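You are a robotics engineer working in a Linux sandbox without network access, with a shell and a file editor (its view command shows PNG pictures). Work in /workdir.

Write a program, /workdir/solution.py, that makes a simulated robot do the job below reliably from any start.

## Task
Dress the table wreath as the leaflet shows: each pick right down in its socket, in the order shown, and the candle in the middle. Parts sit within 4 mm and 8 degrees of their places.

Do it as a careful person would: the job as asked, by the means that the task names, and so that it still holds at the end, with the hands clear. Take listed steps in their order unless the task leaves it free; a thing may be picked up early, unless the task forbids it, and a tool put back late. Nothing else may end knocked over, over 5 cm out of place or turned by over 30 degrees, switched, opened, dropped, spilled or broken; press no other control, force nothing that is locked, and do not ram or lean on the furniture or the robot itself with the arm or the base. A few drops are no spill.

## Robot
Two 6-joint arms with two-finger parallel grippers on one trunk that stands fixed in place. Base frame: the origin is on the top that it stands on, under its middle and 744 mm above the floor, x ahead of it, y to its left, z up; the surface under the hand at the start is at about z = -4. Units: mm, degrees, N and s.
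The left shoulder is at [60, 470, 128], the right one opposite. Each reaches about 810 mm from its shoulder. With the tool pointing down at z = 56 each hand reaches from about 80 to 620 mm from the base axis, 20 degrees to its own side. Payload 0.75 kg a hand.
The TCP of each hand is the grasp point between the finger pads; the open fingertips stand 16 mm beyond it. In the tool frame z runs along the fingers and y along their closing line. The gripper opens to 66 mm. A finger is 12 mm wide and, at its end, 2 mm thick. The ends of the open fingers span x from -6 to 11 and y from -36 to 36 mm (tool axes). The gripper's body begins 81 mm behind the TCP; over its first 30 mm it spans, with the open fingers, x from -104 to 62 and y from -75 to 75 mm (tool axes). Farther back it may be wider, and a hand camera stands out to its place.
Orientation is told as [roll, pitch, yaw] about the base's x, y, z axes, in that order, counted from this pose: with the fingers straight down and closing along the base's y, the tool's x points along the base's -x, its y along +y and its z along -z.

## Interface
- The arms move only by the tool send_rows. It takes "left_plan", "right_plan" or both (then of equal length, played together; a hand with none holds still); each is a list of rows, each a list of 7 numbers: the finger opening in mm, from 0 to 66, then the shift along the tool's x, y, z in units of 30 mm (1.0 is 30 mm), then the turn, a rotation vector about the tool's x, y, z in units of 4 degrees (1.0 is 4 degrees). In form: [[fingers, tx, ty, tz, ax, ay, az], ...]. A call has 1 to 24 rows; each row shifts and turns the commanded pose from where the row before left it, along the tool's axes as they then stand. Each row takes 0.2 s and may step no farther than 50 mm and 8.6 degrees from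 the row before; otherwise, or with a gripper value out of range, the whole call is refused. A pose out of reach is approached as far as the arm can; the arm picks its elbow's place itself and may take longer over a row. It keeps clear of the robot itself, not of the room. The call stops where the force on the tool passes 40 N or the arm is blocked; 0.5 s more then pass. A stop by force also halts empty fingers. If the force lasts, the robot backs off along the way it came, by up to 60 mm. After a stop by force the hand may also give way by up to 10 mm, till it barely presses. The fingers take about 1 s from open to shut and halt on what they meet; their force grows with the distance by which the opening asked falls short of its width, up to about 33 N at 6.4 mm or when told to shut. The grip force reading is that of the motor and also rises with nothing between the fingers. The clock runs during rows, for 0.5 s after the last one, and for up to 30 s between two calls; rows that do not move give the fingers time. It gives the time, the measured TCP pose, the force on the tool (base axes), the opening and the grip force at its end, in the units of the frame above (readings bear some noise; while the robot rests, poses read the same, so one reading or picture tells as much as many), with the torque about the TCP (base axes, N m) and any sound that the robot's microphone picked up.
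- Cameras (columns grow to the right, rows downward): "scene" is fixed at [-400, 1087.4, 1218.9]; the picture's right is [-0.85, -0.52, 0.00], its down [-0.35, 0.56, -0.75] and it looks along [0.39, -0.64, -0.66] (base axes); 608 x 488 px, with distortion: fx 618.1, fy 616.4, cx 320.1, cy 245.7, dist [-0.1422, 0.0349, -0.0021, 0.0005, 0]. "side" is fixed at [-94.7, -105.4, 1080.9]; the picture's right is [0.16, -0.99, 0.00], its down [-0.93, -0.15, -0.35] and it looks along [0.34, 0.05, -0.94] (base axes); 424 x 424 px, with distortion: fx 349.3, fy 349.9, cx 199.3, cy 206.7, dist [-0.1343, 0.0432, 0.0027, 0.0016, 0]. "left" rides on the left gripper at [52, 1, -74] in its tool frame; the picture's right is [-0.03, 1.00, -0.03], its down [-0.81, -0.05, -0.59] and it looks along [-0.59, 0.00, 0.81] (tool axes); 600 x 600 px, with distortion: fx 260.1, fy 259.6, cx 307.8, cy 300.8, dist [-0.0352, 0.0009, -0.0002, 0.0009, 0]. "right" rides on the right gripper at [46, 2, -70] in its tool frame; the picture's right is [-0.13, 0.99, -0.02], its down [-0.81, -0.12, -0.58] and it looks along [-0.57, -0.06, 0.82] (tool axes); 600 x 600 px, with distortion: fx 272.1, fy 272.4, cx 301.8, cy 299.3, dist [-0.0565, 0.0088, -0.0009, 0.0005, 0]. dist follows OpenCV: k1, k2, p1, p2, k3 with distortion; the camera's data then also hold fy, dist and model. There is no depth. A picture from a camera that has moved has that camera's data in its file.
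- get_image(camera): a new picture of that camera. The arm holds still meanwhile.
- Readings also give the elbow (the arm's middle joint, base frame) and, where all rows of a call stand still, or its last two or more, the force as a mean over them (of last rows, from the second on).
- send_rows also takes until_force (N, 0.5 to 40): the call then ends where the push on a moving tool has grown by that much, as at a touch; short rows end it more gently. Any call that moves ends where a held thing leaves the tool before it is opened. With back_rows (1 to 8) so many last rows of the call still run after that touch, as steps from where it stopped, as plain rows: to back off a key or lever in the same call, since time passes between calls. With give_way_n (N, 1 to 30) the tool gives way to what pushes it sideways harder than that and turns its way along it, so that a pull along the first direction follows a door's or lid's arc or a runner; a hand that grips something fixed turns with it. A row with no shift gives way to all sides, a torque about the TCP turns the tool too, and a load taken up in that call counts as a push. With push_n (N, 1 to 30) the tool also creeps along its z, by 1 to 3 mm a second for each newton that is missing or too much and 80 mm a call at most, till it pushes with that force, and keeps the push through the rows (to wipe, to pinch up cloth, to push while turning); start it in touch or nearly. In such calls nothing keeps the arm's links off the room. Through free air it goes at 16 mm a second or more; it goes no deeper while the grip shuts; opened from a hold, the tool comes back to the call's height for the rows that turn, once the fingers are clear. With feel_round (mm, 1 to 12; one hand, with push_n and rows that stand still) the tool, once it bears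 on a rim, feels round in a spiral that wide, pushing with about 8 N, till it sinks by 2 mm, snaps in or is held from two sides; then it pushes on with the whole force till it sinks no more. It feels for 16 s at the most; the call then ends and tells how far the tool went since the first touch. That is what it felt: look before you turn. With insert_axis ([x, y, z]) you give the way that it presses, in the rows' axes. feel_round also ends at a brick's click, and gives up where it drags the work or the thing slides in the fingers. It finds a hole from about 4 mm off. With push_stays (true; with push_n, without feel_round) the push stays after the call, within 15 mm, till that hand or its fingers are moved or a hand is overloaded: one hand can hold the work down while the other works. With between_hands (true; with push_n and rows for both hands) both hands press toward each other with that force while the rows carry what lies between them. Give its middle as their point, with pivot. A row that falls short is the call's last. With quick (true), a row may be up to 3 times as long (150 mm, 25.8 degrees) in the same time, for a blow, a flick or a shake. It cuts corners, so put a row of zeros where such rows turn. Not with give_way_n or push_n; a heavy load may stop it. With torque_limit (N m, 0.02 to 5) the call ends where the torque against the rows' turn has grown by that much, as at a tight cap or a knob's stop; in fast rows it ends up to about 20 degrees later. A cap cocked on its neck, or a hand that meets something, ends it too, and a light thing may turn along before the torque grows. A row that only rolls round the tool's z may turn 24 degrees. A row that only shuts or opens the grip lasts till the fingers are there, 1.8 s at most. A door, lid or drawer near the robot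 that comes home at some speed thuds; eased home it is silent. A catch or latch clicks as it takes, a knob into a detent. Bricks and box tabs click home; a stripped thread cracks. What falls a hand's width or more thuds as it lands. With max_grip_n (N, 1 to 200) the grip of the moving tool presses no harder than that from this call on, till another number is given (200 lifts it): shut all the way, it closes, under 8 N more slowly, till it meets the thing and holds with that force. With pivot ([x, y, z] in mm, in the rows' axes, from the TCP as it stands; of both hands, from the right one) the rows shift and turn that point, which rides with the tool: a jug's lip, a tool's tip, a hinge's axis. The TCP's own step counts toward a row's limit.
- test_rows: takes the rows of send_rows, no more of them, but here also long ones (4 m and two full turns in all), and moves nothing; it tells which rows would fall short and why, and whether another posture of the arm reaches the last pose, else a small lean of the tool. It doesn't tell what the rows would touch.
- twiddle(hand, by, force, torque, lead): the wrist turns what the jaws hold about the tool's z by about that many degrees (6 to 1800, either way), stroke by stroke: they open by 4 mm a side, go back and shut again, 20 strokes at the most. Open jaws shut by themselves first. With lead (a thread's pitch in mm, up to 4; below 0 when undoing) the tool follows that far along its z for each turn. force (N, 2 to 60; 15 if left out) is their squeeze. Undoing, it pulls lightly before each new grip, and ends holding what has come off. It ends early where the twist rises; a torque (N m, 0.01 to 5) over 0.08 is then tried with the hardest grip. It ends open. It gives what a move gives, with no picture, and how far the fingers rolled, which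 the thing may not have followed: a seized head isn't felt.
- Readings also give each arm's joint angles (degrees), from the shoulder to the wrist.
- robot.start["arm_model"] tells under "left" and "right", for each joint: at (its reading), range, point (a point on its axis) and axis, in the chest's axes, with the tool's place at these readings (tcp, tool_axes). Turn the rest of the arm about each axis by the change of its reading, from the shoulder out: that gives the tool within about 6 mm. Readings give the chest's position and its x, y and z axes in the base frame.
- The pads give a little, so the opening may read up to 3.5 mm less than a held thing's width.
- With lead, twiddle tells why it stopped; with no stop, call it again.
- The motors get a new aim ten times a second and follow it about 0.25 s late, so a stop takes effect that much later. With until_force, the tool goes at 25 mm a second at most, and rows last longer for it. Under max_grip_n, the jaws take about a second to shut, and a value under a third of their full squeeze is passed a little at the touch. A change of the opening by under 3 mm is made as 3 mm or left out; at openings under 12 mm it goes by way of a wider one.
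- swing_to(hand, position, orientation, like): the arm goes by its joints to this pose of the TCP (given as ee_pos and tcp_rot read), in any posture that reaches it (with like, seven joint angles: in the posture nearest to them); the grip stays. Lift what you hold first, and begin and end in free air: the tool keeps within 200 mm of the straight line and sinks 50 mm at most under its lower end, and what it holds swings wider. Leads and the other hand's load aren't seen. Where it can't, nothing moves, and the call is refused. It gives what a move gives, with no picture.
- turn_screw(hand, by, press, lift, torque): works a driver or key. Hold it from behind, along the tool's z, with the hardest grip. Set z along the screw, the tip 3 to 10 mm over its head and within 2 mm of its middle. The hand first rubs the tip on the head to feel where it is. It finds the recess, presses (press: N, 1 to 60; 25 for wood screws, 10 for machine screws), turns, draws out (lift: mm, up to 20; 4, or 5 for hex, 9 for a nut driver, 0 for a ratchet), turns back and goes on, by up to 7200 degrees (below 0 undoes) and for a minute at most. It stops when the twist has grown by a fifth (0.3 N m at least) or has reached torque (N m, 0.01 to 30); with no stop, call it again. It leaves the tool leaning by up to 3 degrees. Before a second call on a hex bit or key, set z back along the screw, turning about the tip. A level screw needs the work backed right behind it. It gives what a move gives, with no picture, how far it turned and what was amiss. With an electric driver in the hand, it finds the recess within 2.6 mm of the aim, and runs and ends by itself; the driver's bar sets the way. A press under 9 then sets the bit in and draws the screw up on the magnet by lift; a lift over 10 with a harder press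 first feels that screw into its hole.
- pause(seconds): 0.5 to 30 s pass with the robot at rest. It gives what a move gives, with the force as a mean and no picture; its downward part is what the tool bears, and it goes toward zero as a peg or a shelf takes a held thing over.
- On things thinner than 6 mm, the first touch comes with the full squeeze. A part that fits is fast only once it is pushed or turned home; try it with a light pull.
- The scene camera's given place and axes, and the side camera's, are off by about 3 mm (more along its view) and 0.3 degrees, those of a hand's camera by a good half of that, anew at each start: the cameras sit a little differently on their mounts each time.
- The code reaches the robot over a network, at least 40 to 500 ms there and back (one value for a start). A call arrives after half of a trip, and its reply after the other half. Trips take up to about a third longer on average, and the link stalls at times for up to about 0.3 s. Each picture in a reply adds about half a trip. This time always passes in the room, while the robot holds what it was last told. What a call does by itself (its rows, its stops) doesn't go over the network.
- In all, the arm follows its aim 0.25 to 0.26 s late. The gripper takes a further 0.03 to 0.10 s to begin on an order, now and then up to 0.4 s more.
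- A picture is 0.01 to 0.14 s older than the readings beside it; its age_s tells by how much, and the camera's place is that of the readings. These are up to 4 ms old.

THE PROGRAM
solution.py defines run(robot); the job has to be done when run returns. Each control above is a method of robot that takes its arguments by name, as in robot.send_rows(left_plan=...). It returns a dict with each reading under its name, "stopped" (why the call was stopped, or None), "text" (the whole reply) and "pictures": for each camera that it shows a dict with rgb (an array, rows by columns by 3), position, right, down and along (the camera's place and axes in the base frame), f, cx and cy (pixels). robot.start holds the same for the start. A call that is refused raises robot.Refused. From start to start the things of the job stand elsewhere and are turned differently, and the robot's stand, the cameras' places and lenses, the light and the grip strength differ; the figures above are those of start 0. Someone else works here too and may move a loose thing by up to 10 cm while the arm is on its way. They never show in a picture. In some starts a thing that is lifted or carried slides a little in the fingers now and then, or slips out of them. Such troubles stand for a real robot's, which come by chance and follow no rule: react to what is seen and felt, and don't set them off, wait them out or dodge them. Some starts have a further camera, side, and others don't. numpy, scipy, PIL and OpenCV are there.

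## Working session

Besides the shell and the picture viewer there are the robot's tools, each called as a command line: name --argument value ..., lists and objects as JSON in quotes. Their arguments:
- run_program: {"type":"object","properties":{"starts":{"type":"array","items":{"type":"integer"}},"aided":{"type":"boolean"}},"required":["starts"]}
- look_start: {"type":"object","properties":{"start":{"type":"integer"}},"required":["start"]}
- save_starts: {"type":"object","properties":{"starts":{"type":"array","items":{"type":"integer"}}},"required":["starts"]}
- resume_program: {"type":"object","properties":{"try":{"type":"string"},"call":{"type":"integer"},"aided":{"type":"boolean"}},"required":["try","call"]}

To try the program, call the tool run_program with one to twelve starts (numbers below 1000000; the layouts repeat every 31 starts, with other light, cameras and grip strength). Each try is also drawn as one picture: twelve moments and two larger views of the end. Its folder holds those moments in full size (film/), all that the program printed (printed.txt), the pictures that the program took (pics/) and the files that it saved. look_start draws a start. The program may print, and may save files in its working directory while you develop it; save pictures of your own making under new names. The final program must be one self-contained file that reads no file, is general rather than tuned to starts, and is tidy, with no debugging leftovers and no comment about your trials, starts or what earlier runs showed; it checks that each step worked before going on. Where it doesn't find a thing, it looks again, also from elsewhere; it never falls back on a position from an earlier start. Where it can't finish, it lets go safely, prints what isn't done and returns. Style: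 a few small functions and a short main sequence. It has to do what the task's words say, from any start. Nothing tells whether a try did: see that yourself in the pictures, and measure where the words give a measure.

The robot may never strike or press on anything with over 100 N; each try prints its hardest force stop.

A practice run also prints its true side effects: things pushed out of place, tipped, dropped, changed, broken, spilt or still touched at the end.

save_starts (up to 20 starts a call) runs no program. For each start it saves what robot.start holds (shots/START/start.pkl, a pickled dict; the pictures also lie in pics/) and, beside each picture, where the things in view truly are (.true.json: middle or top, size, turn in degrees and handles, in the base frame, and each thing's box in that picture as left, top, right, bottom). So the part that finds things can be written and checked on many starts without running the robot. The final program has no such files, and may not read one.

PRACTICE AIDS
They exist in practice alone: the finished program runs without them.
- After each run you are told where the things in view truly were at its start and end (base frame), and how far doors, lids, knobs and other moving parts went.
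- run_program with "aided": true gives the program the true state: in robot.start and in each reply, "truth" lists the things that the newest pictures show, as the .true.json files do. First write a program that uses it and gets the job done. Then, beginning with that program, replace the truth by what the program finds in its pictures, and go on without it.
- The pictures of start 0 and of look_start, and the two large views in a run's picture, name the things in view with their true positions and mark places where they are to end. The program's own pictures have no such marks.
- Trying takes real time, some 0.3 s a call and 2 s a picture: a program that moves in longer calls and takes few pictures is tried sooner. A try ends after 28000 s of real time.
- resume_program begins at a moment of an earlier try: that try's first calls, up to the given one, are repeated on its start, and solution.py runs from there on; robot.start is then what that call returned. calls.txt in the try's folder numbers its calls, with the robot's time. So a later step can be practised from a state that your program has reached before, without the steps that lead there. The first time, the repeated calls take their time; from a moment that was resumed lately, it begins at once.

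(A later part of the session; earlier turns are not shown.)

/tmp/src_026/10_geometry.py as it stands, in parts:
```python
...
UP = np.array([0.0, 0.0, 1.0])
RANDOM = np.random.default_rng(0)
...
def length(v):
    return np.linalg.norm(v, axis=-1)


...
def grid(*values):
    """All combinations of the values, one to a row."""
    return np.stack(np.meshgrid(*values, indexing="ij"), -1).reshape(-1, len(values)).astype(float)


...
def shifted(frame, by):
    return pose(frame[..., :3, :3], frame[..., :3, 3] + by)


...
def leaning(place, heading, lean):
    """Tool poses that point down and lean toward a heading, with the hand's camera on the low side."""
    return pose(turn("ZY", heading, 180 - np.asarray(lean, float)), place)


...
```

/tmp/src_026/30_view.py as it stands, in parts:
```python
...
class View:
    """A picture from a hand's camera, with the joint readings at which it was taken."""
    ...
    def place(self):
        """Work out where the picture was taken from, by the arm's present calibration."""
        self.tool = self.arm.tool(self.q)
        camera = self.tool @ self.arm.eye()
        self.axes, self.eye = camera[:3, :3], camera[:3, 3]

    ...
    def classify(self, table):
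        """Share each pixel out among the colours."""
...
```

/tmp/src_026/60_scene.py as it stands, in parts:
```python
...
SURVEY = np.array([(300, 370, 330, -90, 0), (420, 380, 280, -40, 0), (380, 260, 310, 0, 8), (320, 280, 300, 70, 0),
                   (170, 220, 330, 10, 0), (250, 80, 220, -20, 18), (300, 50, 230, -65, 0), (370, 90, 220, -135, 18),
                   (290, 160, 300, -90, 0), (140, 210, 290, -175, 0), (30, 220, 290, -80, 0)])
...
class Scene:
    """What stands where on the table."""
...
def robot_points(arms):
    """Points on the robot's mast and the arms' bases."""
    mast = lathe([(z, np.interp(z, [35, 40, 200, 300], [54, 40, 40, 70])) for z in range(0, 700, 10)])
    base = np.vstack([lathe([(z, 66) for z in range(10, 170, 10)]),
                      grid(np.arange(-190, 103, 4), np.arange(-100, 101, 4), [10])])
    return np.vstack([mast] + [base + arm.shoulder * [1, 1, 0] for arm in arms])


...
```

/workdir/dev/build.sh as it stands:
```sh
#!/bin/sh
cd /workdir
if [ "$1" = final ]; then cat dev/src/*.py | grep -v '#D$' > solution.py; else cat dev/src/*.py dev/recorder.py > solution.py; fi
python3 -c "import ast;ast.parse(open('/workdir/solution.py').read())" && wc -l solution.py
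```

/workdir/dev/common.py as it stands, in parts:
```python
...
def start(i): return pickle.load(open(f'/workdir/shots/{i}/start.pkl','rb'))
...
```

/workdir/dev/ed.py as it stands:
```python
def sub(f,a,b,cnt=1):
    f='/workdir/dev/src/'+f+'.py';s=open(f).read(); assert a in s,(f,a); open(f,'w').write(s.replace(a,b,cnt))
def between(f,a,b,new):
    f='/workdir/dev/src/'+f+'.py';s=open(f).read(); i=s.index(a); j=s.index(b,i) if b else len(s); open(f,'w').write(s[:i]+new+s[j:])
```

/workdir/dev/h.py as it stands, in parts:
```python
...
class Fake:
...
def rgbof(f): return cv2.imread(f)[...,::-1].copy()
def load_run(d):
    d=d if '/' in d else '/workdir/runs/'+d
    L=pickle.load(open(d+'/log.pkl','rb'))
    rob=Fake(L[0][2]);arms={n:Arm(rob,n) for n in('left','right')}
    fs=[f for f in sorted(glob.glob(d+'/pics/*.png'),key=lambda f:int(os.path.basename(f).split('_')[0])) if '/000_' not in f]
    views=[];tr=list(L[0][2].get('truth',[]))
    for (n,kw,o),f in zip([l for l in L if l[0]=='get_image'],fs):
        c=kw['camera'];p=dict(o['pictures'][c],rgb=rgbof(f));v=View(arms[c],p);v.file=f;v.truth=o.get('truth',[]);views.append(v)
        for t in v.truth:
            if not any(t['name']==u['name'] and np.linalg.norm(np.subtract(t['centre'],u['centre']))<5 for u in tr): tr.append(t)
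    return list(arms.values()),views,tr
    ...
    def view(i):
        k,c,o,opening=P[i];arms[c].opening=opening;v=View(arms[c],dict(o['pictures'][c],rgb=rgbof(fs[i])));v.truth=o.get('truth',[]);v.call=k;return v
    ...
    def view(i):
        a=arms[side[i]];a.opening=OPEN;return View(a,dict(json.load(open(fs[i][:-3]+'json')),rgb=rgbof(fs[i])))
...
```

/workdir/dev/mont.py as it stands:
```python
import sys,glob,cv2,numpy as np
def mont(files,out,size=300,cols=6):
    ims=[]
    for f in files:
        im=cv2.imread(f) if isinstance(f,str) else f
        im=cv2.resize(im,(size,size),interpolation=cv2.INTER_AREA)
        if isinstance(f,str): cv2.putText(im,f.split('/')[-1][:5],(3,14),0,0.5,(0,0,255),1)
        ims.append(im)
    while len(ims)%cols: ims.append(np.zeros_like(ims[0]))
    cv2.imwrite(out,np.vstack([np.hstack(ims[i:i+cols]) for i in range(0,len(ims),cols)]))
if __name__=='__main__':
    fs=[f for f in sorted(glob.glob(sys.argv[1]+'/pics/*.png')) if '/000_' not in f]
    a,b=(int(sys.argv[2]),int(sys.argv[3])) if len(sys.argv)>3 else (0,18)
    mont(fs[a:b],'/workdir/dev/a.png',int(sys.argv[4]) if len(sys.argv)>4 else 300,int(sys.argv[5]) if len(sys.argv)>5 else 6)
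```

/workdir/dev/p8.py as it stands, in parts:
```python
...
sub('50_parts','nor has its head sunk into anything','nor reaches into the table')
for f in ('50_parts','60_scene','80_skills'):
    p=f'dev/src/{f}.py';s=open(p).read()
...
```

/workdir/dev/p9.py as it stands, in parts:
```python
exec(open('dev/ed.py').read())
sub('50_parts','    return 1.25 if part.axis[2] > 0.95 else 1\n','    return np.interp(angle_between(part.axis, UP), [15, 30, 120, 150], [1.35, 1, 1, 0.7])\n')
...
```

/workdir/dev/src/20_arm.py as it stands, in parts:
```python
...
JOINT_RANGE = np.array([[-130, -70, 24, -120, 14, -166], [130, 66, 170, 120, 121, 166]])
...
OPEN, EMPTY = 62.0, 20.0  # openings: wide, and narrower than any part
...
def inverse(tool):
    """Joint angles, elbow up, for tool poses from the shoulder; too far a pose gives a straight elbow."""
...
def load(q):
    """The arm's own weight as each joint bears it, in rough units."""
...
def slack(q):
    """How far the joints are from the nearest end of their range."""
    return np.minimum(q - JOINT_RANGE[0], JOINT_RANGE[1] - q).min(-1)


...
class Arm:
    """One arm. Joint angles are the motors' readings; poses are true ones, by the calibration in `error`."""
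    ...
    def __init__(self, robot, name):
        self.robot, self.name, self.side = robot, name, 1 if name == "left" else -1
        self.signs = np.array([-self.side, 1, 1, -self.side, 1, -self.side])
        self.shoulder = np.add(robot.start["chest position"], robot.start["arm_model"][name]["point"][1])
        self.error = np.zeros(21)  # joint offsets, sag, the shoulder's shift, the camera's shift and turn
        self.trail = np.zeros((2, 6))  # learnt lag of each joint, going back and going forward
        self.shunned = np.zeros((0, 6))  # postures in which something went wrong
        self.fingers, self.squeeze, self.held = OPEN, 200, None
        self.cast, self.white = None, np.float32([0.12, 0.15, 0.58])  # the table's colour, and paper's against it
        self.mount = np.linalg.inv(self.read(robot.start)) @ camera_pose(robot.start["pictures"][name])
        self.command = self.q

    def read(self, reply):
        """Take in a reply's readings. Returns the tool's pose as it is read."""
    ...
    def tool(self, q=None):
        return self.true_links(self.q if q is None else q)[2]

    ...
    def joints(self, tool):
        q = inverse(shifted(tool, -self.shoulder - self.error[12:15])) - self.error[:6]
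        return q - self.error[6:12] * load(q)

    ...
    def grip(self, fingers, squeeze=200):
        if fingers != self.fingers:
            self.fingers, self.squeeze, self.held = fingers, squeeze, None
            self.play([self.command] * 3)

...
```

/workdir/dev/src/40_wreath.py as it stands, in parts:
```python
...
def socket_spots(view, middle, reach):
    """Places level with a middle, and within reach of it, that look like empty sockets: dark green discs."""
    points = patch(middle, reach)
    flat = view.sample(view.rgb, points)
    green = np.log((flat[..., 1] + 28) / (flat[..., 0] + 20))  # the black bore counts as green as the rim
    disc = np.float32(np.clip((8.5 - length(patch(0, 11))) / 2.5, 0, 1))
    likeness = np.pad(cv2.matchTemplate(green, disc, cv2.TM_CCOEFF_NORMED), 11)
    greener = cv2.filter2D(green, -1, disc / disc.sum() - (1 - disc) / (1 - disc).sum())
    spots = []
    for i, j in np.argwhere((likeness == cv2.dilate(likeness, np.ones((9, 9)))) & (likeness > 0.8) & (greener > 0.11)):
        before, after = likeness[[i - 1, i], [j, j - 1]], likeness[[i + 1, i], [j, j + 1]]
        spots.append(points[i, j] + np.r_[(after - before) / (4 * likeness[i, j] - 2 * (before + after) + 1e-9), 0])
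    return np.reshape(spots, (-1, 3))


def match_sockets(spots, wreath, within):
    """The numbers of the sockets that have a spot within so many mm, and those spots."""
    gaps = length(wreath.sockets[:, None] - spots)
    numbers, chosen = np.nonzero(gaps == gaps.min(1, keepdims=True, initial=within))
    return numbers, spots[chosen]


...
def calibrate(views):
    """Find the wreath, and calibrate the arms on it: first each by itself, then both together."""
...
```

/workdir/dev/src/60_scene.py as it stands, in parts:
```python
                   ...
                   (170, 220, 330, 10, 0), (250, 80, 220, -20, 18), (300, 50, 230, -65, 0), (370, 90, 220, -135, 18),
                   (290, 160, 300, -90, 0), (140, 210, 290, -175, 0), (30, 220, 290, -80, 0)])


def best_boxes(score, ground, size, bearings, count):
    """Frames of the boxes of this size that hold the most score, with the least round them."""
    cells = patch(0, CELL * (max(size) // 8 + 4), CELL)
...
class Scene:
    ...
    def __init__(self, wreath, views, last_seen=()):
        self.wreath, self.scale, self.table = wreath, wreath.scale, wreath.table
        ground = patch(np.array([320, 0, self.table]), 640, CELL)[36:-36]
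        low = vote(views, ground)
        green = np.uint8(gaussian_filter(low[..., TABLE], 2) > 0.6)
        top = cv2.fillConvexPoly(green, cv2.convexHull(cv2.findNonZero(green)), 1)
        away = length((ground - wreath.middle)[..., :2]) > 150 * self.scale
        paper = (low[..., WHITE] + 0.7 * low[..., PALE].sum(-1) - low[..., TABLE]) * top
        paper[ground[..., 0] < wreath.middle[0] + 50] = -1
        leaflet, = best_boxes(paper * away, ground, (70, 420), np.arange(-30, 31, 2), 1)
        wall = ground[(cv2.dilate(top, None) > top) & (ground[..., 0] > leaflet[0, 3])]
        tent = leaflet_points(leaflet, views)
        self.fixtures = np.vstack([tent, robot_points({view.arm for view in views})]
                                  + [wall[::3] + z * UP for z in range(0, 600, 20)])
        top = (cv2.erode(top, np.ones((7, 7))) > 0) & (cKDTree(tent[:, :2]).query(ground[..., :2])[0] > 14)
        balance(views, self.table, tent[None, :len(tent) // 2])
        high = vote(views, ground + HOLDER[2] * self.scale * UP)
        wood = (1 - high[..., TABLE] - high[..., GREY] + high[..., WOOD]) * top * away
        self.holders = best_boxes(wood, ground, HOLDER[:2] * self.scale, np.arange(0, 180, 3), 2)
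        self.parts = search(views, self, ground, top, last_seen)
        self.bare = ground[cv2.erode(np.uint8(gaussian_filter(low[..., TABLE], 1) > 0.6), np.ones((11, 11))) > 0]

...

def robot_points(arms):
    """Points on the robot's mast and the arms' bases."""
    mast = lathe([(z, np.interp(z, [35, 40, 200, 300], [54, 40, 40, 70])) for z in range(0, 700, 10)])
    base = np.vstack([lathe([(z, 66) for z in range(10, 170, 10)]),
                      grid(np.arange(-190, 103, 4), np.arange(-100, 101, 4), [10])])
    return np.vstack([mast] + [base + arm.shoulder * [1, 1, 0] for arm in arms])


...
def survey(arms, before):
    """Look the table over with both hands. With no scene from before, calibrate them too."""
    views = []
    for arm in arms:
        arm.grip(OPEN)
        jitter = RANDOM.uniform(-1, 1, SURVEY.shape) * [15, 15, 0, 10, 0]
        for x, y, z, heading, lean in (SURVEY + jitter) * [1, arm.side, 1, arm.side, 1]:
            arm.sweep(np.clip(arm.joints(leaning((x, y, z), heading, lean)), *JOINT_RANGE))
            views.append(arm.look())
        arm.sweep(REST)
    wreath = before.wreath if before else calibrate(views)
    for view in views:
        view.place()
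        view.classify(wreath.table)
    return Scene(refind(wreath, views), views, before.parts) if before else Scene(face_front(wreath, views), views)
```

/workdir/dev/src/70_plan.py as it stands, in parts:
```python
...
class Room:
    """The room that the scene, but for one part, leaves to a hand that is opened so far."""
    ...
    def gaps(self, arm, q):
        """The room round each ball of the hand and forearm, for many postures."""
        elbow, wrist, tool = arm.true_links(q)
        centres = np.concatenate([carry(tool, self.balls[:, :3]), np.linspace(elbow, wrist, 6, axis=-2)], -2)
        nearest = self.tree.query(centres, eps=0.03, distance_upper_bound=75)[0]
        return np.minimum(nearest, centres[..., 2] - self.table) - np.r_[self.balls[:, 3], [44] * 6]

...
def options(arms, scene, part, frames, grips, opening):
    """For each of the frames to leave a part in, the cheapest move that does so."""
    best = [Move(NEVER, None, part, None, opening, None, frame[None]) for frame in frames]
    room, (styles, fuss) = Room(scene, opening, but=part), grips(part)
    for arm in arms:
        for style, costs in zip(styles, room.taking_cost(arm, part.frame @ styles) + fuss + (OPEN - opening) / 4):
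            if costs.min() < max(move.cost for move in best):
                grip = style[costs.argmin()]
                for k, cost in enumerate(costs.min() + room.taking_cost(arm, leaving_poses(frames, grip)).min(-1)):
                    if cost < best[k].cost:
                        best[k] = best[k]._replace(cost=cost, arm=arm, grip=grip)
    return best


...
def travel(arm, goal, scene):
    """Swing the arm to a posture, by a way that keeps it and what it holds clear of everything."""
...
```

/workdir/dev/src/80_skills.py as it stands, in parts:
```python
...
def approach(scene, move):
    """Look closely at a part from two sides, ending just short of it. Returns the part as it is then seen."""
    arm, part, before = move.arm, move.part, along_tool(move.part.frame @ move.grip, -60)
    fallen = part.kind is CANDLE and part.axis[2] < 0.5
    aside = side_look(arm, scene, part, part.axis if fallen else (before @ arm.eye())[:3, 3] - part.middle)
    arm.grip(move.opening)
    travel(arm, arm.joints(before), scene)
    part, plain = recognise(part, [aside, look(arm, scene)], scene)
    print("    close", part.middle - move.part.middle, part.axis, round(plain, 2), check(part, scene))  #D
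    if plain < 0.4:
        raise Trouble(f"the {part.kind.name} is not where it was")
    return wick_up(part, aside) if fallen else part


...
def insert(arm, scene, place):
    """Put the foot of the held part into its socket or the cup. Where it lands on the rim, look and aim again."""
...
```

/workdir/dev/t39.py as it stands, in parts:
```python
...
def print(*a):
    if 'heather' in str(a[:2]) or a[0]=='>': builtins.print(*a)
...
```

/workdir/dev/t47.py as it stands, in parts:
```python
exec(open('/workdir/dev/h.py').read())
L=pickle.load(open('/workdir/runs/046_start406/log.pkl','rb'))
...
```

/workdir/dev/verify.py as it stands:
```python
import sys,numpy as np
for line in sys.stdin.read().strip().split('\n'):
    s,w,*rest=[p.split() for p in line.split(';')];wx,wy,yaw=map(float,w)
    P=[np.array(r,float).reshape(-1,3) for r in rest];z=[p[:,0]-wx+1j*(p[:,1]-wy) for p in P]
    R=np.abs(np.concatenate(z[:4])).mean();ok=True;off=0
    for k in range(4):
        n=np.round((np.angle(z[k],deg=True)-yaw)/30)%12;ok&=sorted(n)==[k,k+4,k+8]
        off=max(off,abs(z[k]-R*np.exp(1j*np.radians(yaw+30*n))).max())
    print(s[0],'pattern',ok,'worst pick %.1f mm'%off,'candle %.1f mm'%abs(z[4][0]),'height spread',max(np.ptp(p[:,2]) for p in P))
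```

```bash
cd /workdir && cat > dev/t48.py <<'E'
exec(open('/workdir/dev/h.py').read())
d='/workdir/runs/047_start419';st=pickle.load(open('/workdir/shots/419/start.pkl','rb'))
fs=[f for f in sorted(glob.glob(d+'/pics/*.png'),key=lambda f:int(os.path.basename(f).split('_')[0])) if '/000_' not in f]
src=open('/workdir/dev/src/40_wreath.py').read()
print([(c,(st['pictures'][c]['rgb'].max(-1)>250).mean().round(2),np.median(st['pictures'][c]['rgb'])) for c in('left','right')])
for name,s in(('thr',src.replace('greener > 0.11','greener > (0.04 if view.arm.name=="left" else 0.11)')),
              ('lift',src.replace('flat[..., 1] + 28','flat[..., 1] + (70 if view.arm.name=="left" else 28)'))):
  exec(s)
  for k in (0,22):
    arms={n:Arm(Fake(st),n) for n in('left','right')}
    vs=[View(arms[f.split('_')[-1][:-4]],dict(json.load(open(f[:-3]+'json')),rgb=rgbof(f))) for f in fs[k:k+22]]
    print(name,[len(socket_spots(v,np.array([350,0,50]),340)) for v in vs])
    try: W=calibrate(vs)
    except Trouble as e: print(e);continue
    for v in vs: v.place()
    r=[match_sockets(socket_spots(v,W.middle,150),W,7) for v in vs]
    print(' ',W.values,[(len(n),round(float(length(p-W.sockets[n]).mean()),1)) for n,p in r[:11] if len(n)]);a=arms['left']
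    print(' ',a.error[:6],a.tool(inverse(shifted(leaning((350,330,40),0,30),-a.shoulder)))[:3,3])
E
python3 dev/t48.py
```

```text
[('left', np.float64(0.55), np.float64(235.0)), ('right', np.float64(0.0), np.float64(93.0))]
thr [0, 0, 1, 0, 1, 0, 0, 1, 1, 0, 0, 4, 3, 5, 0, 6, 10, 10, 7, 6, 3, 2]
the wreath is not seen
thr [0, 0, 1, 0, 1, 0, 1, 0, 1, 0, 0, 5, 3, 5, 0, 5, 7, 10, 10, 5, 3, 2]
the wreath is not seen
lift [0, 0, 0, 0, 0, 0, 0, 1, 0, 0, 0, 4, 3, 5, 0, 6, 10, 10, 7, 6, 3, 2]
the wreath is not seen
lift [0, 0, 0, 0, 0, 0, 0, 1, 0, 0, 0, 5, 3, 5, 0, 5, 7, 10, 10, 5, 3, 2]
the wreath is not seen
```

```bash
cd /workdir && cmp solution.py dev/final_047.py; python3 - <<'E'
s=open('dev/t48.py').read()
i=s.index("for name,s in");j=s.index("  exec(s)")
s=s[:i]+'''G="    disc = np.float32(np.clip((8.5"
def alt(e,t='0.8'): return src.replace(G,"    if view.arm.name=='left': green = "+e+"\\n"+G).replace('likeness > 0.8',"likeness > (%s if view.arm.name=='left' else 0.8)"%t)
for name,s in(('lin',alt('1 - flat[..., 0] / 255')),('clip200',alt('1 - np.maximum(flat[..., 0], 200) / 55')),('clip230',alt('1 - np.maximum(flat[..., 0], 230) / 25')),('clip200/.7',alt('1 - np.maximum(flat[..., 0], 200) / 55','0.7'))):
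'''+s[j:]
open('dev/t48.py','w').write(s)
E
python3 dev/t48.py
```

```text
[('left', np.float64(0.55), np.float64(235.0)), ('right', np.float64(0.0), np.float64(93.0))]
lin [2, 1, 2, 0, 0, 2, 1, 4, 1, 1, 0, 4, 3, 5, 0, 6, 10, 10, 7, 6, 3, 2]
the wreath is not seen
lin [0, 0, 0, 0, 0, 2, 0, 4, 1, 1, 0, 5, 3, 5, 0, 5, 7, 10, 10, 5, 3, 2]
the wreath is not seen
clip200 [13, 3, 11, 0, 4, 6, 11, 11, 11, 4, 3, 4, 3, 5, 0, 6, 10, 10, 7, 6, 3, 2]
  [355.72   3.98  42.48  59.23 102.81] [(9, 0.4), (2, 0.6), (9, 0.2), (6, 0.3), (9, 0.3), (9, 0.2), (11, 0.2), (9, 0.4), (4, 0.1), (2, 2.1)]
  [-0.66  0.45 -0.6   2.07  0.64 -3.15] [353.22 326.73  41.76]
clip200 [10, 5, 7, 0, 5, 10, 10, 11, 7, 5, 5, 5, 3, 5, 0, 5, 7, 10, 10, 5, 3, 2]
  [356.12   3.75  42.65  89.23 102.87] [(5, 0.6), (3, 0.5), (7, 0.2), (5, 0.3), (10, 0.3), (10, 0.2), (11, 0.2), (8, 0.6), (5, 0.2), (4, 0.9)]
  [-0.65  0.62 -0.79  2.02  0.6  -3.15] [353.9  326.98  41.78]
clip230 [16, 5, 10, 0, 7, 11, 12, 11, 12, 4, 3, 4, 3, 5, 0, 6, 10, 10, 7, 6, 3, 2]
  [355.7    4.    42.56  59.23 102.82] [(11, 0.4), (3, 0.7), (9, 0.3), (7, 0.3), (10, 0.2), (9, 0.3), (11, 0.2), (9, 0.4), (4, 0.2), (2, 2.1)]
  [-0.67  0.44 -0.59  2.07  0.65 -3.16] [353.22 326.74  41.75]
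clip230 [15, 5, 8, 0, 7, 10, 10, 11, 11, 5, 8, 5, 3, 5, 0, 5, 7, 10, 10, 5, 3, 2]
  [356.22   3.82  42.6   59.22 102.88] [(11, 0.4), (4, 0.3), (7, 0.2), (8, 0.3), (10, 0.3), (10, 0.2), (11, 0.2), (10, 0.6), (5, 0.3), (6, 0.8)]
  [-0.64  0.61 -0.78  2.04  0.59 -3.14] [353.78 326.99  41.74]
clip200/.7 [33, 12, 15, 3, 14, 14, 16, 13, 18, 4, 7, 4, 3, 5, 0, 6, 10, 10, 7, 6, 3, 2]
  [355.7    3.92  42.92  29.23 102.83] [(12, 0.4), (3, 0.4), (9, 0.2), (7, 0.3), (10, 0.2), (9, 0.2), (11, 0.2), (10, 0.4), (4, 0.1), (2, 1.9)]
  [-0.67  0.4  -0.6   2.07  0.65 -3.17] [353.34 326.74  41.86]
clip200/.7 [29, 9, 11, 1, 9, 13, 11, 13, 19, 5, 14, 5, 3, 5, 0, 5, 7, 10, 10, 5, 3, 2]
  [356.21   3.82  42.53  -0.77 102.88] [(12, 0.4), (4, 0.3), (7, 0.2), (8, 0.3), (10, 0.3), (10, 0.2), (11, 0.2), (10, 0.6), (5, 0.3), (6, 0.8)]
  [-0.64  0.6  -0.75  2.04  0.57 -3.14] [353.69 327.05  41.7 ]
```

```bash
cd /workdir && rm -rf dev/src_047 && cp -r dev/src dev/src_047 && python3 - <<'E'
exec(open('dev/ed.py').read())
sub('20_arm','''        self.command = self.q

''','''        self.dazzled = np.median(robot.start["pictures"][name]["rgb"]) > 200  # its pictures have no colour to go by
        self.command = self.q

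''')
sub('40_wreath','''    disc = np.float32(np.clip((8.5''','''    if view.arm.dazzled:
        green = np.minimum((255 - flat[..., 0]) / 40, 1)  # whatever is not burnt out
    disc = np.float32(np.clip((8.5''')
sub('60_scene','''(30, 220, 290, -80, 0)])
''','''(30, 220, 290, -80, 0)])
# The same, with looks across the table on behalf of a hand whose camera is dazzled.
WIDE_SURVEY = np.insert(SURVEY, 8, [(370, 0, 210, -120, 28), (380, -20, 210, -70, 28), (240, -90, 230, -60, 28),
                                    (250, -70, 230, -115, 28), (300, -10, 280, -90, 22)], axis=0)
''')
sub('60_scene','robot_points({view.arm for view in views})','robot_points(views[0].arm.shoulder)')
sub('60_scene','def robot_points(arms):','def robot_points(shoulder):')
sub('60_scene','[base + arm.shoulder * [1, 1, 0] for arm in arms]','[base + shoulder * [1, side, 0] for side in (1, -1)]')
sub('60_scene','''    for arm in arms:
        arm.grip(OPEN)
        jitter = RANDOM.uniform(-1, 1, SURVEY.shape) * [15, 15, 0, 10, 0]
        for x, y, z, heading, lean in (SURVEY + jitter)''','''    for arm, other in zip(arms, arms[::-1]):
        arm.grip(OPEN)
        places = WIDE_SURVEY if other.dazzled else SURVEY
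        jitter = RANDOM.uniform(-1, 1, places.shape) * [15, 15, 0, 10, 0]
        for x, y, z, heading, lean in (places + jitter)''')
sub('60_scene','''        view.classify(wreath.table)
    return Scene''','''        view.classify(wreath.table)
    views = [view for view in views if not view.arm.dazzled]
    return Scene''')
sub('70_plan','''    for arm in arms:
        for style, costs''','''    for arm in arms:
        if arm.dazzled and grips is placing_grips:
            continue  # it can only fetch parts for the other arm
        for style, costs''')
sub('80_skills','''    travel(arm, arm.joints(before), scene)
''','''    travel(arm, arm.joints(before), scene)
    if arm.dazzled:
        return part
''')
E
cat > dev/t49.py <<'E'
exec(open('/workdir/dev/h.py').read())
print(sorted((int(np.median(cv2.imread(f))),f.split('/')[1]) for f in glob.glob('shots/*/pics/000_[lr]*.png'))[-6:])
st=pickle.load(open('/workdir/shots/419/start.pkl','rb'));a=Arm(Fake(st),'left')
class S:
    table=-5
    def obstacles(s,but=None):
        tent=grid(np.linspace(-100,100,41),np.linspace(-300,300,60),[0]);tent=tent+[540,0,0]+2.8*(100-abs(tent[:,:1]))*UP
        P=robot_points(a.shoulder);return cKDTree(np.vstack([P[P[:,1]<300],tent]))
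room=Room(S());G=[];K=[]
for n in range(30):
    P=WIDE_SURVEY+RANDOM.uniform(-1,1,WIDE_SURVEY.shape)*[15,15,0,10,0];q=a.joints(leaning(P[:,:3],P[:,3],P[:,4]));K.append(slack(q));q=np.clip(q,*JOINT_RANGE)
    G.append([room.gaps(a,np.linspace(u,v,15)).min() for u,v in zip(q,q[1:])])
print(np.min(K,0).round(),np.min(G,0).round(),sep='\n')
E
python3 dev/t49.py; sh dev/build.sh
```

```text
[(121, '6031'), (123, '32'), (125, '28'), (126, '6021'), (133, '6046'), (235, '419')]
[12. 19. 20. 18. 12. 41. 16. 16.  3. 22. 19. 11.  6. 14. 20. 19.]
[269. 269. 289. 289. 207. 207. 205. 197. 191. 197. 207. 217. 267. 279.  10.]
1333 solution.py
```

run_program --starts '[419]'

```text
start 419: the program ran to its end; ended at 1488 s after 1090 calls; force stops 0; side effects: none; picture: runs/053_start419/film.png
truly, at the start (base frame, mm): straw wreath middle [354.0, 3.0, 20.0], turned -91.0 degrees; pumpkin pick middle [280.0, -399.0, 28.0], turned 158.0 degrees; pine cone pick middle [99.0, -101.0, 12.0], turned -41.0 degrees; gourd pick middle [266.0, -273.0, 33.0], turned -138.0 degrees; heather pick middle [470.0, -254.0, 8.0], turned 85.0 degrees; pumpkin pick middle [358.0, 301.0, 32.0], turned 111.0 degrees; pine cone pick middle [367.0, 227.0, 40.0], turned -89.0 degrees; gourd pick middle [427.0, 310.0, 33.0], turned -4.0 degrees; heather pick middle [497.0, 209.0, 8.0], turned 169.0 degrees; pumpkin pick middle [411.0, -371.0, 28.0], turned 178.0 degrees; pine cone pick middle [213.0, -185.0, 40.0], turned 179.0 degrees; gourd pick middle [297.0, 219.0, 33.0], turned 175.0 degrees; heather pick middle [280.0, -198.0, 45.0], turned -22.0 degrees; pillar candle middle [304.0, 370.0, 34.0], turned 38.0 degrees; pick holder middle [274.0, -237.0, 10.0],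 turned -102.0 degrees; pick holder middle [362.0, 264.0, 10.0], turned -83.0 degrees
truly, at the end (base frame, mm): straw wreath middle [354.0, 3.0, 20.0], turned -91.0 degrees; pumpkin pick middle [353.0, -99.0, 47.0], turned -139.0 degrees; pine cone pick middle [406.0, 91.0, 55.0], turned 172.0 degrees; gourd pick middle [443.0, -49.0, 48.0], turned 162.0 degrees; heather pick middle [458.0, 1.0, 60.0], turned -169.0 degrees; pumpkin pick middle [443.0, 53.0, 46.0], turned -37.0 degrees; pine cone pick middle [405.0, -87.0, 55.0], turned -117.0 degrees; gourd pick middle [356.0, 105.0, 48.0], turned 144.0 degrees; heather pick middle [303.0, 92.0, 60.0], turned -141.0 degrees; pumpkin pick middle [265.0, 55.0, 46.0], turned 115.0 degrees; pine cone pick middle [250.0, 4.0, 55.0], turned -46.0 degrees; gourd pick middle [264.0, -47.0, 48.0], turned -130.0 degrees; heather pick middle [300.0, -84.0, 60.0], turned -42.0 degrees; pillar candle middle [354.0, 2.0, 53.0], turned -138.0 degrees; pick holder middle [274.0, -238.0, 10.0], turned -102.0 degrees; pick holder middle [362.0, 264.0, 10.0], turned -83.0 degrees
Done: the wreath is dressed.
```

```bash
cd /workdir && d=$(ls -d runs/*_start419 | tail -1); echo $d; grep -v "step\|held\|follow\|costs" $d/out.txt | cut -c1-170 | head -90
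```

```text
runs/053_start419
grain -95.16256
  white [0.1 0.1 0.6]
  found pumpkin [([413.0, -370.0, 38.0], 2, 0.89), ([282.0, -398.0, 37.0], 0, 0.93), ([360.0, 302.0, 42.0], 6, 0.78)]
  found candle [([306.0, 372.0, 33.0], 3, 0.82)]
  found gourd [([299.0, 220.0, 42.0], 3, 0.71), ([268.0, -272.0, 42.0], 1, 0.85), ([492.0, -145.0, 37.0], 88, 0.29), ([429.0, 310.0, 43.0], 2, 0.62)]
  found pine cone [([93.0, -110.0, 14.0], 77, 0.83), ([215.0, -183.0, 53.0], 6, 0.61), ([369.0, 230.0, 52.0], 3, 0.6)]
  found heather [([282.0, -196.0, 70.0], 2, 0.71), ([497.0, -256.0, 12.0], 80, 0.7), ([507.0, 240.0, 9.0], 84, 0.66)]
MOVE pumpkin right -> 8 lean 33 cost 1 call 90
    close [-0.2  0.1 -0.2] [-0.  0.  1.] 0.81 
    at [-0.4  0.5  0.4]
    gripped 41.202200763520665
      RETRY 3.1 view [0.51, 0.38, -0.77] pic32
    left [-0.4 -0.8 -0.6] [0. 0. 1.] 0.83 
MOVE pumpkin right -> 0 lean 33 cost 2 call 152
    close [0.  0.4 0.5] [ 0. -0.  1.] 0.81 
    at [-1.3  0.3  1.3]
    gripped 40.77412595039318
    left [ 0.   0.9 -0.1] [0.1 0.  1. ] 0.79 
MOVE pumpkin left -> None lean 40 cost 63 call 196
    at [0.7 0.9 1.1]
    gripped 42.80748131274874
    left [-1.1  0.9 -0.7] [-0.9 -0.2  0.5] 0.23 
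MOVE pumpkin right -> 4 lean 54 cost 8 call 223
      route 25 2.0 5.6
    close [ 0.8  0.5 -1.7] [-0.9 -0.2  0.4] 0.79 
MOVE pumpkin right -> 4 lean 62 cost 10 call 234
      route 31 0.7 5.5
      route 29 1.3 12.7
    close [-0.   0.1 -0.1] [-0.9 -0.2  0.4] 0.79 
    at [-0.6  0.5  1.2]
    gripped 43.3425748291581
      route 20 1.4 20
      route 14 4.8 20
    left [-0.6  0.4 -1.1] [0.1 0.  1. ] 0.76 
MOVE candle left -> None lean 50 cost 52 call 281
    at [ 0. -0.  0.]
    gripped 42.379406499621254
    left [0. 0. 0.] [0. 0. 1.] 0.0 
MOVE candle right -> 12 lean 33 cost 1 call 310
      route 23 2.0 -1.3
    close [-4.  -3.5 -1.1] [-0. -0.  1.] 0.9 
    at [-0.6  0.4  0. ]
    gripped 42.80748131274874
    left [-0.6 -1.  -0. ] [-0. -0.  1.] 0.71 
MOVE gourd right -> 2 lean 33 cost 3 call 358
    close [-0.5 -0.2  0.3] [-0.  0.  1.] 0.66 
    at [ 0.1 -0.   0.1]
    gripped 37.88462096178264
    left [ 1.3 -0.4 -0.6] [ 0. -0.  1.] 0.59 
MOVE gourd right -> 10 lean 46 cost 6 call 400
    close [-0.   0.3  0.1] [-0. -0.  1.] 0.57 
    at [ 0.3 -0.1 -0.2]
    gripped 38.63375188475574
    left [ 0.2 -0.6 -0.9] [-0.  0.  1.] 0.47 
MOVE gourd left -> None lean 48 cost 60 call 444
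    at [-1.   1.5 -0.7]
    gripped 38.419714478192
      route 13 2.0 19.6
    left [-0.5 -0.8  0.2] [ 0.9 -0.3  0.4] 0.04 
MOVE gourd right -> 6 lean 39 cost 5 call 474
    close [-1.9 -0.1 -1.5] [ 0.8 -0.3  0.4] 0.56 
    at [-0.5  0.4  1.4]
    gripped 40.024995027420076
    left [-0.3 -0.9 -0.5] [0. 0. 1.] 0.54 
MOVE pine cone right -> 9 lean 33 cost 2 call 520
    close [ 0.1 -0.9  0.1] [-0.1 -0.   1. ] 0.57 
    at [-0.1  0.   0.9]
    gripped 36.49337781911831
    left [-1.2 -1.4 -0.5] [-0.  0.  1.] 0.62 
MOVE pine cone right -> 5 lean 39 cost 8 call 564
      route 6 2.3 20
    close [ 0.3 -1.3  2.1] [-0.6 -0.8  0.2] 0.77 
    at [ 0.4 -0.1  0.7]
    gripped 37.45654614865515
      route 17 10.2 20
    left [ 0.4  0.  -0.2] [-0. -0.  1.] 0.61 
MOVE pine cone right -> 1 lean 54 cost 10 call 610
    close [0. 0. 0.] [-0. -0.  1.] 0 
Trouble: the pine cone is not where it was.
  white [0.1 0.1 0.6]
  found pumpkin [([268.0, 56.0, 56.0], 2, 0.82), ([355.0, -98.0, 57.0], 5, 0.87), ([445.0, 55.0, 57.0], 1, 0.84)]
  found candle [([356.0, 3.0, 52.0], 0, 0.7)]
  found gourd [([445.0, -48.0, 57.0], 2, 0.7), ([266.0, -46.0, 57.0], 1, 0.71), ([357.0, 107.0, 57.0], 0, 0.66)]
  found pine cone [([369.0, 230.0, 51.0], 3, 0.74), ([251.0, 5.0, 66.0], 4, 0.7), ([409.0, 92.0, 66.0], 3, 0.74)]
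  found heather [([282.0, -196.0, 71.0], 2, 0.71), ([499.0, -256.0, 10.0], 83, 0.7), ([505.0, 237.0, 11.0], 83, 0.66)]
MOVE pine cone left -> None lean 54 cost 60 call 707
    at [-0.8  0.3  0.3]
    gripped 35.53020948958146
      route 10 2.0 19.2
    left [-1.7  1.5  0.4] [0.7 0.7 0.2] 0.22 
```

```bash
cd /workdir && sh dev/build.sh final && python3 dev/verify.py <<'E'
419;354 3 -91;353 -99 47 443 53 46 265 55 46;406 91 55 405 -87 55 250 4 55;443 -49 48 356 105 48 264 -47 48;458 1 60 303 92 60 300 -84 60;354 2 53
E
cat > dev/t50.py <<'E'
exec(open('/workdir/dev/h.py').read())
import io,contextlib
run,side=sys.argv[1:3]
first=cv2.imread(f'/workdir/runs/{run}/pics/000_{side}.png');ref=None
for med in (0,150,170,185,200,215):
  for dz in ((False,) if med<160 else (False,True)):
    arms,vs,_=load_run(run);vs=vs[:22];g=med/np.median(first) if med else 1
    for v in vs:
        if v.arm.name==side: v.rgb=np.uint8(np.minimum(v.rgb*float(g),255));v.arm.dazzled=dz
    try:
        with contextlib.redirect_stdout(io.StringIO()):
            W=calibrate(vs)
            for v in vs: v.place();v.classify(W.table)
            P=[] if dz else Scene(W,vs).parts
        ref=ref or P
        r='calibrated' if dz else 'missed '+str([q.kind.name for q in ref if not any(p.kind is q.kind and length(p.middle-q.middle)<6 for p in P)])
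    except Exception as e: r=repr(e)
    print(run,side,med,'dazzled' if dz else 'normal',r,flush=True)
E
(python3 dev/t50.py 046_start409 right > /tmp/a1.txt 2>&1 & python3 dev/t50.py 046_start412 left > /tmp/a2.txt 2>&1; wait); cat /tmp/a1.txt /tmp/a2.txt | cut -c1-150
```

```text
1267 solution.py
419 pattern True worst pick 1.5 mm candle 1.0 mm height spread 1.0
Traceback (most recent call last):
  File "/workdir/dev/t50.py", line 7, in <module>
    arms,vs,_=load_run(run);vs=vs[:22];g=med/np.median(first) if med else 1
              ~~~~~~~~^^^^^
  File "<string>", line 13, in load_run
  File "/workdir/dev/src/20_arm.py", line 73, in __init__
    self.dazzled = np.median(robot.start["pictures"][name]["rgb"]) > 200  # its pictures have no colour to go by
                             ~~~~~~~~~~~~~~~~~~~~~~~~~~~~~^^^^^^^
KeyError: 'rgb'
Traceback (most recent call last):
  File "/workdir/dev/t50.py", line 7, in <module>
    arms,vs,_=load_run(run);vs=vs[:22];g=med/np.median(first) if med else 1
              ~~~~~~~~^^^^^
  File "<string>", line 13, in load_run
  File "/workdir/dev/src/20_arm.py", line 73, in __init__
    self.dazzled = np.median(robot.start["pictures"][name]["rgb"]) > 200  # its pictures have no colour to go by
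                             ~~~~~~~~~~~~~~~~~~~~~~~~~~~~~^^^^^^^
KeyError: 'rgb'
```

```bash
cd /workdir && ls dev dev/src && wc -l solution.py && cat dev/build.sh && cat dev/h.py && cat dev/t50.py
```

```text
dev:
a.png
an1.py
an2.py
an3.py
b.png
build.sh
cal3.py
cols.pkl
common.py
d.py
e1.py
e2.py
e3.py
e4.py
e5.py
e6.py
ed.py
exp1.py
exp_drop.py
expo.py
final_030.py
final_040.py
final_043.py
final_047.py
g.py
h.py
hover.pkl
j.py
j2.py
j3.py
keep.pkl
m_left.png
m_right.png
m_scene.png
m_side.png
mem.py
miss.npy
miss.pkl
mont.py
o1.txt
o2.txt
p.py
p1.py
p2.py
p3.py
p4.py
p5.py
p6.py
p7.py
p8.py
p9.py
probe2.py
probe_lib.py
recorder.py
rect.py
rect2.py
ref.pkl
ref2.pkl
s342.py
s375.py
sc3.pkl
sc342.pkl
sc375.pkl
selfcol.pkl
src
src_047
t1.py
t10.py
t11.py
t12.py
t13.py
t14.py
t15.py
t16.py
t17.py
t18.py
t2.py
t20.py
t21.py
t22.py
t23.py
t3.py
t30.py
t31.py
t32.py
t33.py
t34.py
t35.py
t36.py
t37.py
t38.py
t39.py
t4.py
t40.py
t41.py
t42.py
t43.py
t44.py
t45.py
t46.py
t47.py
t48.py
t49.py
t5.py
t50.py
t6.py
t7.py
t8.py
t9.py
tr.py
verify.py
why.py

dev/src:
10_geometry.py
20_arm.py
30_view.py
40_wreath.py
50_parts.py
60_scene.py
70_plan.py
80_skills.py
90_main.py
1267 solution.py
#!/bin/sh
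cd /workdir
if [ "$1" = final ]; then cat dev/src/*.py | grep -v '#D$' > solution.py; else cat dev/src/*.py dev/recorder.py > solution.py; fi
python3 -c "import ast;ast.parse(open('/workdir/solution.py').read())" && wc -l solution.py
"""offline harness"""
import glob,pickle,json,os,sys,time,numpy as np,cv2
np.set_printoptions(precision=2,suppress=True,linewidth=190)
for _f in sorted(glob.glob('/workdir/dev/src/*.py')): exec(compile(open(_f).read(),_f,'exec'))
sys.path.insert(0,'/workdir/dev')
from mont import mont
class Fake:
    def __init__(s,start): s.start=start
def rgbof(f): return cv2.imread(f)[...,::-1].copy()
def load_run(d):
    d=d if '/' in d else '/workdir/runs/'+d
    L=pickle.load(open(d+'/log.pkl','rb'))
    rob=Fake(L[0][2]);arms={n:Arm(rob,n) for n in('left','right')}
    fs=[f for f in sorted(glob.glob(d+'/pics/*.png'),key=lambda f:int(os.path.basename(f).split('_')[0])) if '/000_' not in f]
    views=[];tr=list(L[0][2].get('truth',[]))
    for (n,kw,o),f in zip([l for l in L if l[0]=='get_image'],fs):
        c=kw['camera'];p=dict(o['pictures'][c],rgb=rgbof(f));v=View(arms[c],p);v.file=f;v.truth=o.get('truth',[]);views.append(v)
        for t in v.truth:
            if not any(t['name']==u['name'] and np.linalg.norm(np.subtract(t['centre'],u['centre']))<5 for u in tr): tr.append(t)
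    return list(arms.values()),views,tr
SURVEYS=sorted(os.path.basename(d) for d in glob.glob('/workdir/runs/00[89]_*'))
def load_cal(d):
    arms,views,tr=load_run(d);w,es=pickle.load(open(f'/workdir/runs/{d}/cal.pkl','rb'))
    for a,e in zip(arms,es): a.error=e
    for v in views: v.place();v.classify(Wreath(w).table)
    return arms,views,tr,Wreath(w)
def to_mine(tr,W):
    T=[t for t in tr if 'wreath' in t['name']][0]
    R=turn('z',(W.phase-T['yaw']+15)%30-15)
    return pose(R,W.middle-R@np.r_[T['centre'][:2],T['foot_top_z'][1]])

PAL=np.float32([(0,120,0),(255,120,0),(0,230,230),(0,140,255),(255,255,255),(0,0,255),(255,0,255),(90,90,90),(120,255,200)])
def paint(v): return np.uint8(v.colour/255.@PAL)
def bgr(v): return np.uint8(v.rgb[...,::-1]).copy()
KN={'pumpkin':PUMPKIN,'gourd':GOURD,'pine':CONE,'heather':HEATHER,'pillar':CANDLE}
HALF={'pu':33,'go':34.5,'pi':41.5,'he':47.5,'ca':40}
def crop(v,p,size=220,span=60,parts=None,img=None,mid=None):
    """virtual pinhole camera looking at the part, with outlines"""
    mid=p.foot+p.axis*HALF[p.kind.name[:2]]*p.scale if mid is None else mid
    z=unit(mid-v.eye);x=unit(np.cross(z,UP+[1e-3,0,0]));y=np.cross(z,x);D=length(mid-v.eye)
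    st=np.linspace(-span,span,size);pts=mid+st[None,:,None]*x+st[:,None,None]*y
    im=cv2.remap(bgr(v) if img is None else img,np.float32(v.project(pts)[0]),None,cv2.INTER_CUBIC)
    for q,col in zip([p] if parts is None else parts,[(255,255,0),(0,0,255)]):
        for b in q.kind.bodies:
            r=outline(v,q,b)[0]-v.eye;uv=(np.c_[r@x,r@y]/(r@z)[:,None]*D+span)/(2*span)*(size-1)
            for u in np.round(uv).astype(int):
                if 0<=u.min() and u.max()<size: im[u[1],u[0]]=col
    return im

def surveys(d):
    """arms, wreath (calibrated), and the list of surveys (lists of lazily built views) of a run"""
    d='/workdir/runs/'+d
    L=pickle.load(open(d+'/log.pkl','rb'));rob=Fake(L[0][2]);arms={n:Arm(rob,n) for n in('left','right')}
    fs=[f for f in sorted(glob.glob(d+'/pics/*.png'),key=lambda f:int(os.path.basename(f).split('_')[0])) if '/000_' not in f]
    P=[];op={}
    for k,(n,kw,o) in enumerate(L):
        if isinstance(o,str): continue
        op={s:o.get(s+'_opening',op.get(s)) for s in arms}
        if n=='get_image': P.append((k,kw['camera'],o,op[kw['camera']]))
    def view(i):
        k,c,o,opening=P[i];arms[c].opening=opening;v=View(arms[c],dict(o['pictures'][c],rgb=rgbof(fs[i])));v.truth=o.get('truth',[]);v.call=k;return v
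    S=[i for i in range(len(P)-21) if [p[1] for p in P[i:i+22]]==['left']*11+['right']*11 and P[i+21][0]-P[i][0]<80 and i+21<len(fs)]
    if not os.path.exists(d+'/cal.pkl'):
        vs=[view(i) for i in range(22)];W=calibrate(vs)
        for v in vs: v.place()
        pickle.dump((face_front(W,vs).values,[a.error for a in arms.values()]),open(d+'/cal.pkl','wb'))
    w,es=pickle.load(open(d+'/cal.pkl','rb'))
    for a,e in zip(arms.values(),es): a.error=e
    W=Wreath(w)
    for i in (0,11): view(i).classify(W.table)
    return list(arms.values()),W,S,lambda i:view(i).classify(W.table)
def truth_of(views):
    tr=[]
    for v in views:
        for t in v.truth:
            if not any(t['name']==u['name'] and np.linalg.norm(np.subtract(t['centre'],u['centre']))<5 for u in tr): tr.append(t)
    return tr

def final_surveys(run):
    """Like surveys(), for a final-build run; needs shots/START/start.pkl"""
    d='/workdir/runs/'+run;st=pickle.load(open(f"/workdir/shots/{run.split('start')[1]}/start.pkl",'rb'))
    arms={n:Arm(Fake(st),n) for n in('left','right')}
    fs=[f for f in sorted(glob.glob(d+'/pics/*.png'),key=lambda f:int(os.path.basename(f).split('_')[0])) if '/000_' not in f]
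    num=[int(os.path.basename(f).split('_')[0]) for f in fs];side=[f.split('_')[-1][:-4] for f in fs]
    def view(i):
        a=arms[side[i]];a.opening=OPEN;return View(a,dict(json.load(open(fs[i][:-3]+'json')),rgb=rgbof(fs[i])))
    S=[i for i in range(len(fs)-21) if side[i:i+22]==['left']*11+['right']*11 and num[i+21]-num[i]<90]
    if not os.path.exists(d+'/cal.pkl'):
        vs=[view(i) for i in range(22)];W=calibrate(vs)
        for v in vs: v.place()
        pickle.dump((face_front(W,vs).values,[a.error for a in arms.values()]),open(d+'/cal.pkl','wb'))
    w,es=pickle.load(open(d+'/cal.pkl','rb'))
    for a,e in zip(arms.values(),es): a.error=e
    W=Wreath(w)
    for i in (0,11): view(i).classify(W.table)
    return list(arms.values()),W,S,lambda i:view(i).classify(W.table)
exec(open('/workdir/dev/h.py').read())
import io,contextlib
run,side=sys.argv[1:3]
first=cv2.imread(f'/workdir/runs/{run}/pics/000_{side}.png');ref=None
for med in (0,150,170,185,200,215):
  for dz in ((False,) if med<160 else (False,True)):
    arms,vs,_=load_run(run);vs=vs[:22];g=med/np.median(first) if med else 1
    for v in vs:
        if v.arm.name==side: v.rgb=np.uint8(np.minimum(v.rgb*float(g),255));v.arm.dazzled=dz
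    try:
        with contextlib.redirect_stdout(io.StringIO()):
            W=calibrate(vs)
            for v in vs: v.place();v.classify(W.table)
            P=[] if dz else Scene(W,vs).parts
        ref=ref or P
        r='calibrated' if dz else 'missed '+str([q.kind.name for q in ref if not any(p.kind is q.kind and length(p.middle-q.middle)<6 for p in P)])
    except Exception as e: r=repr(e)
    print(run,side,med,'dazzled' if dz else 'normal',r,flush=True)
```

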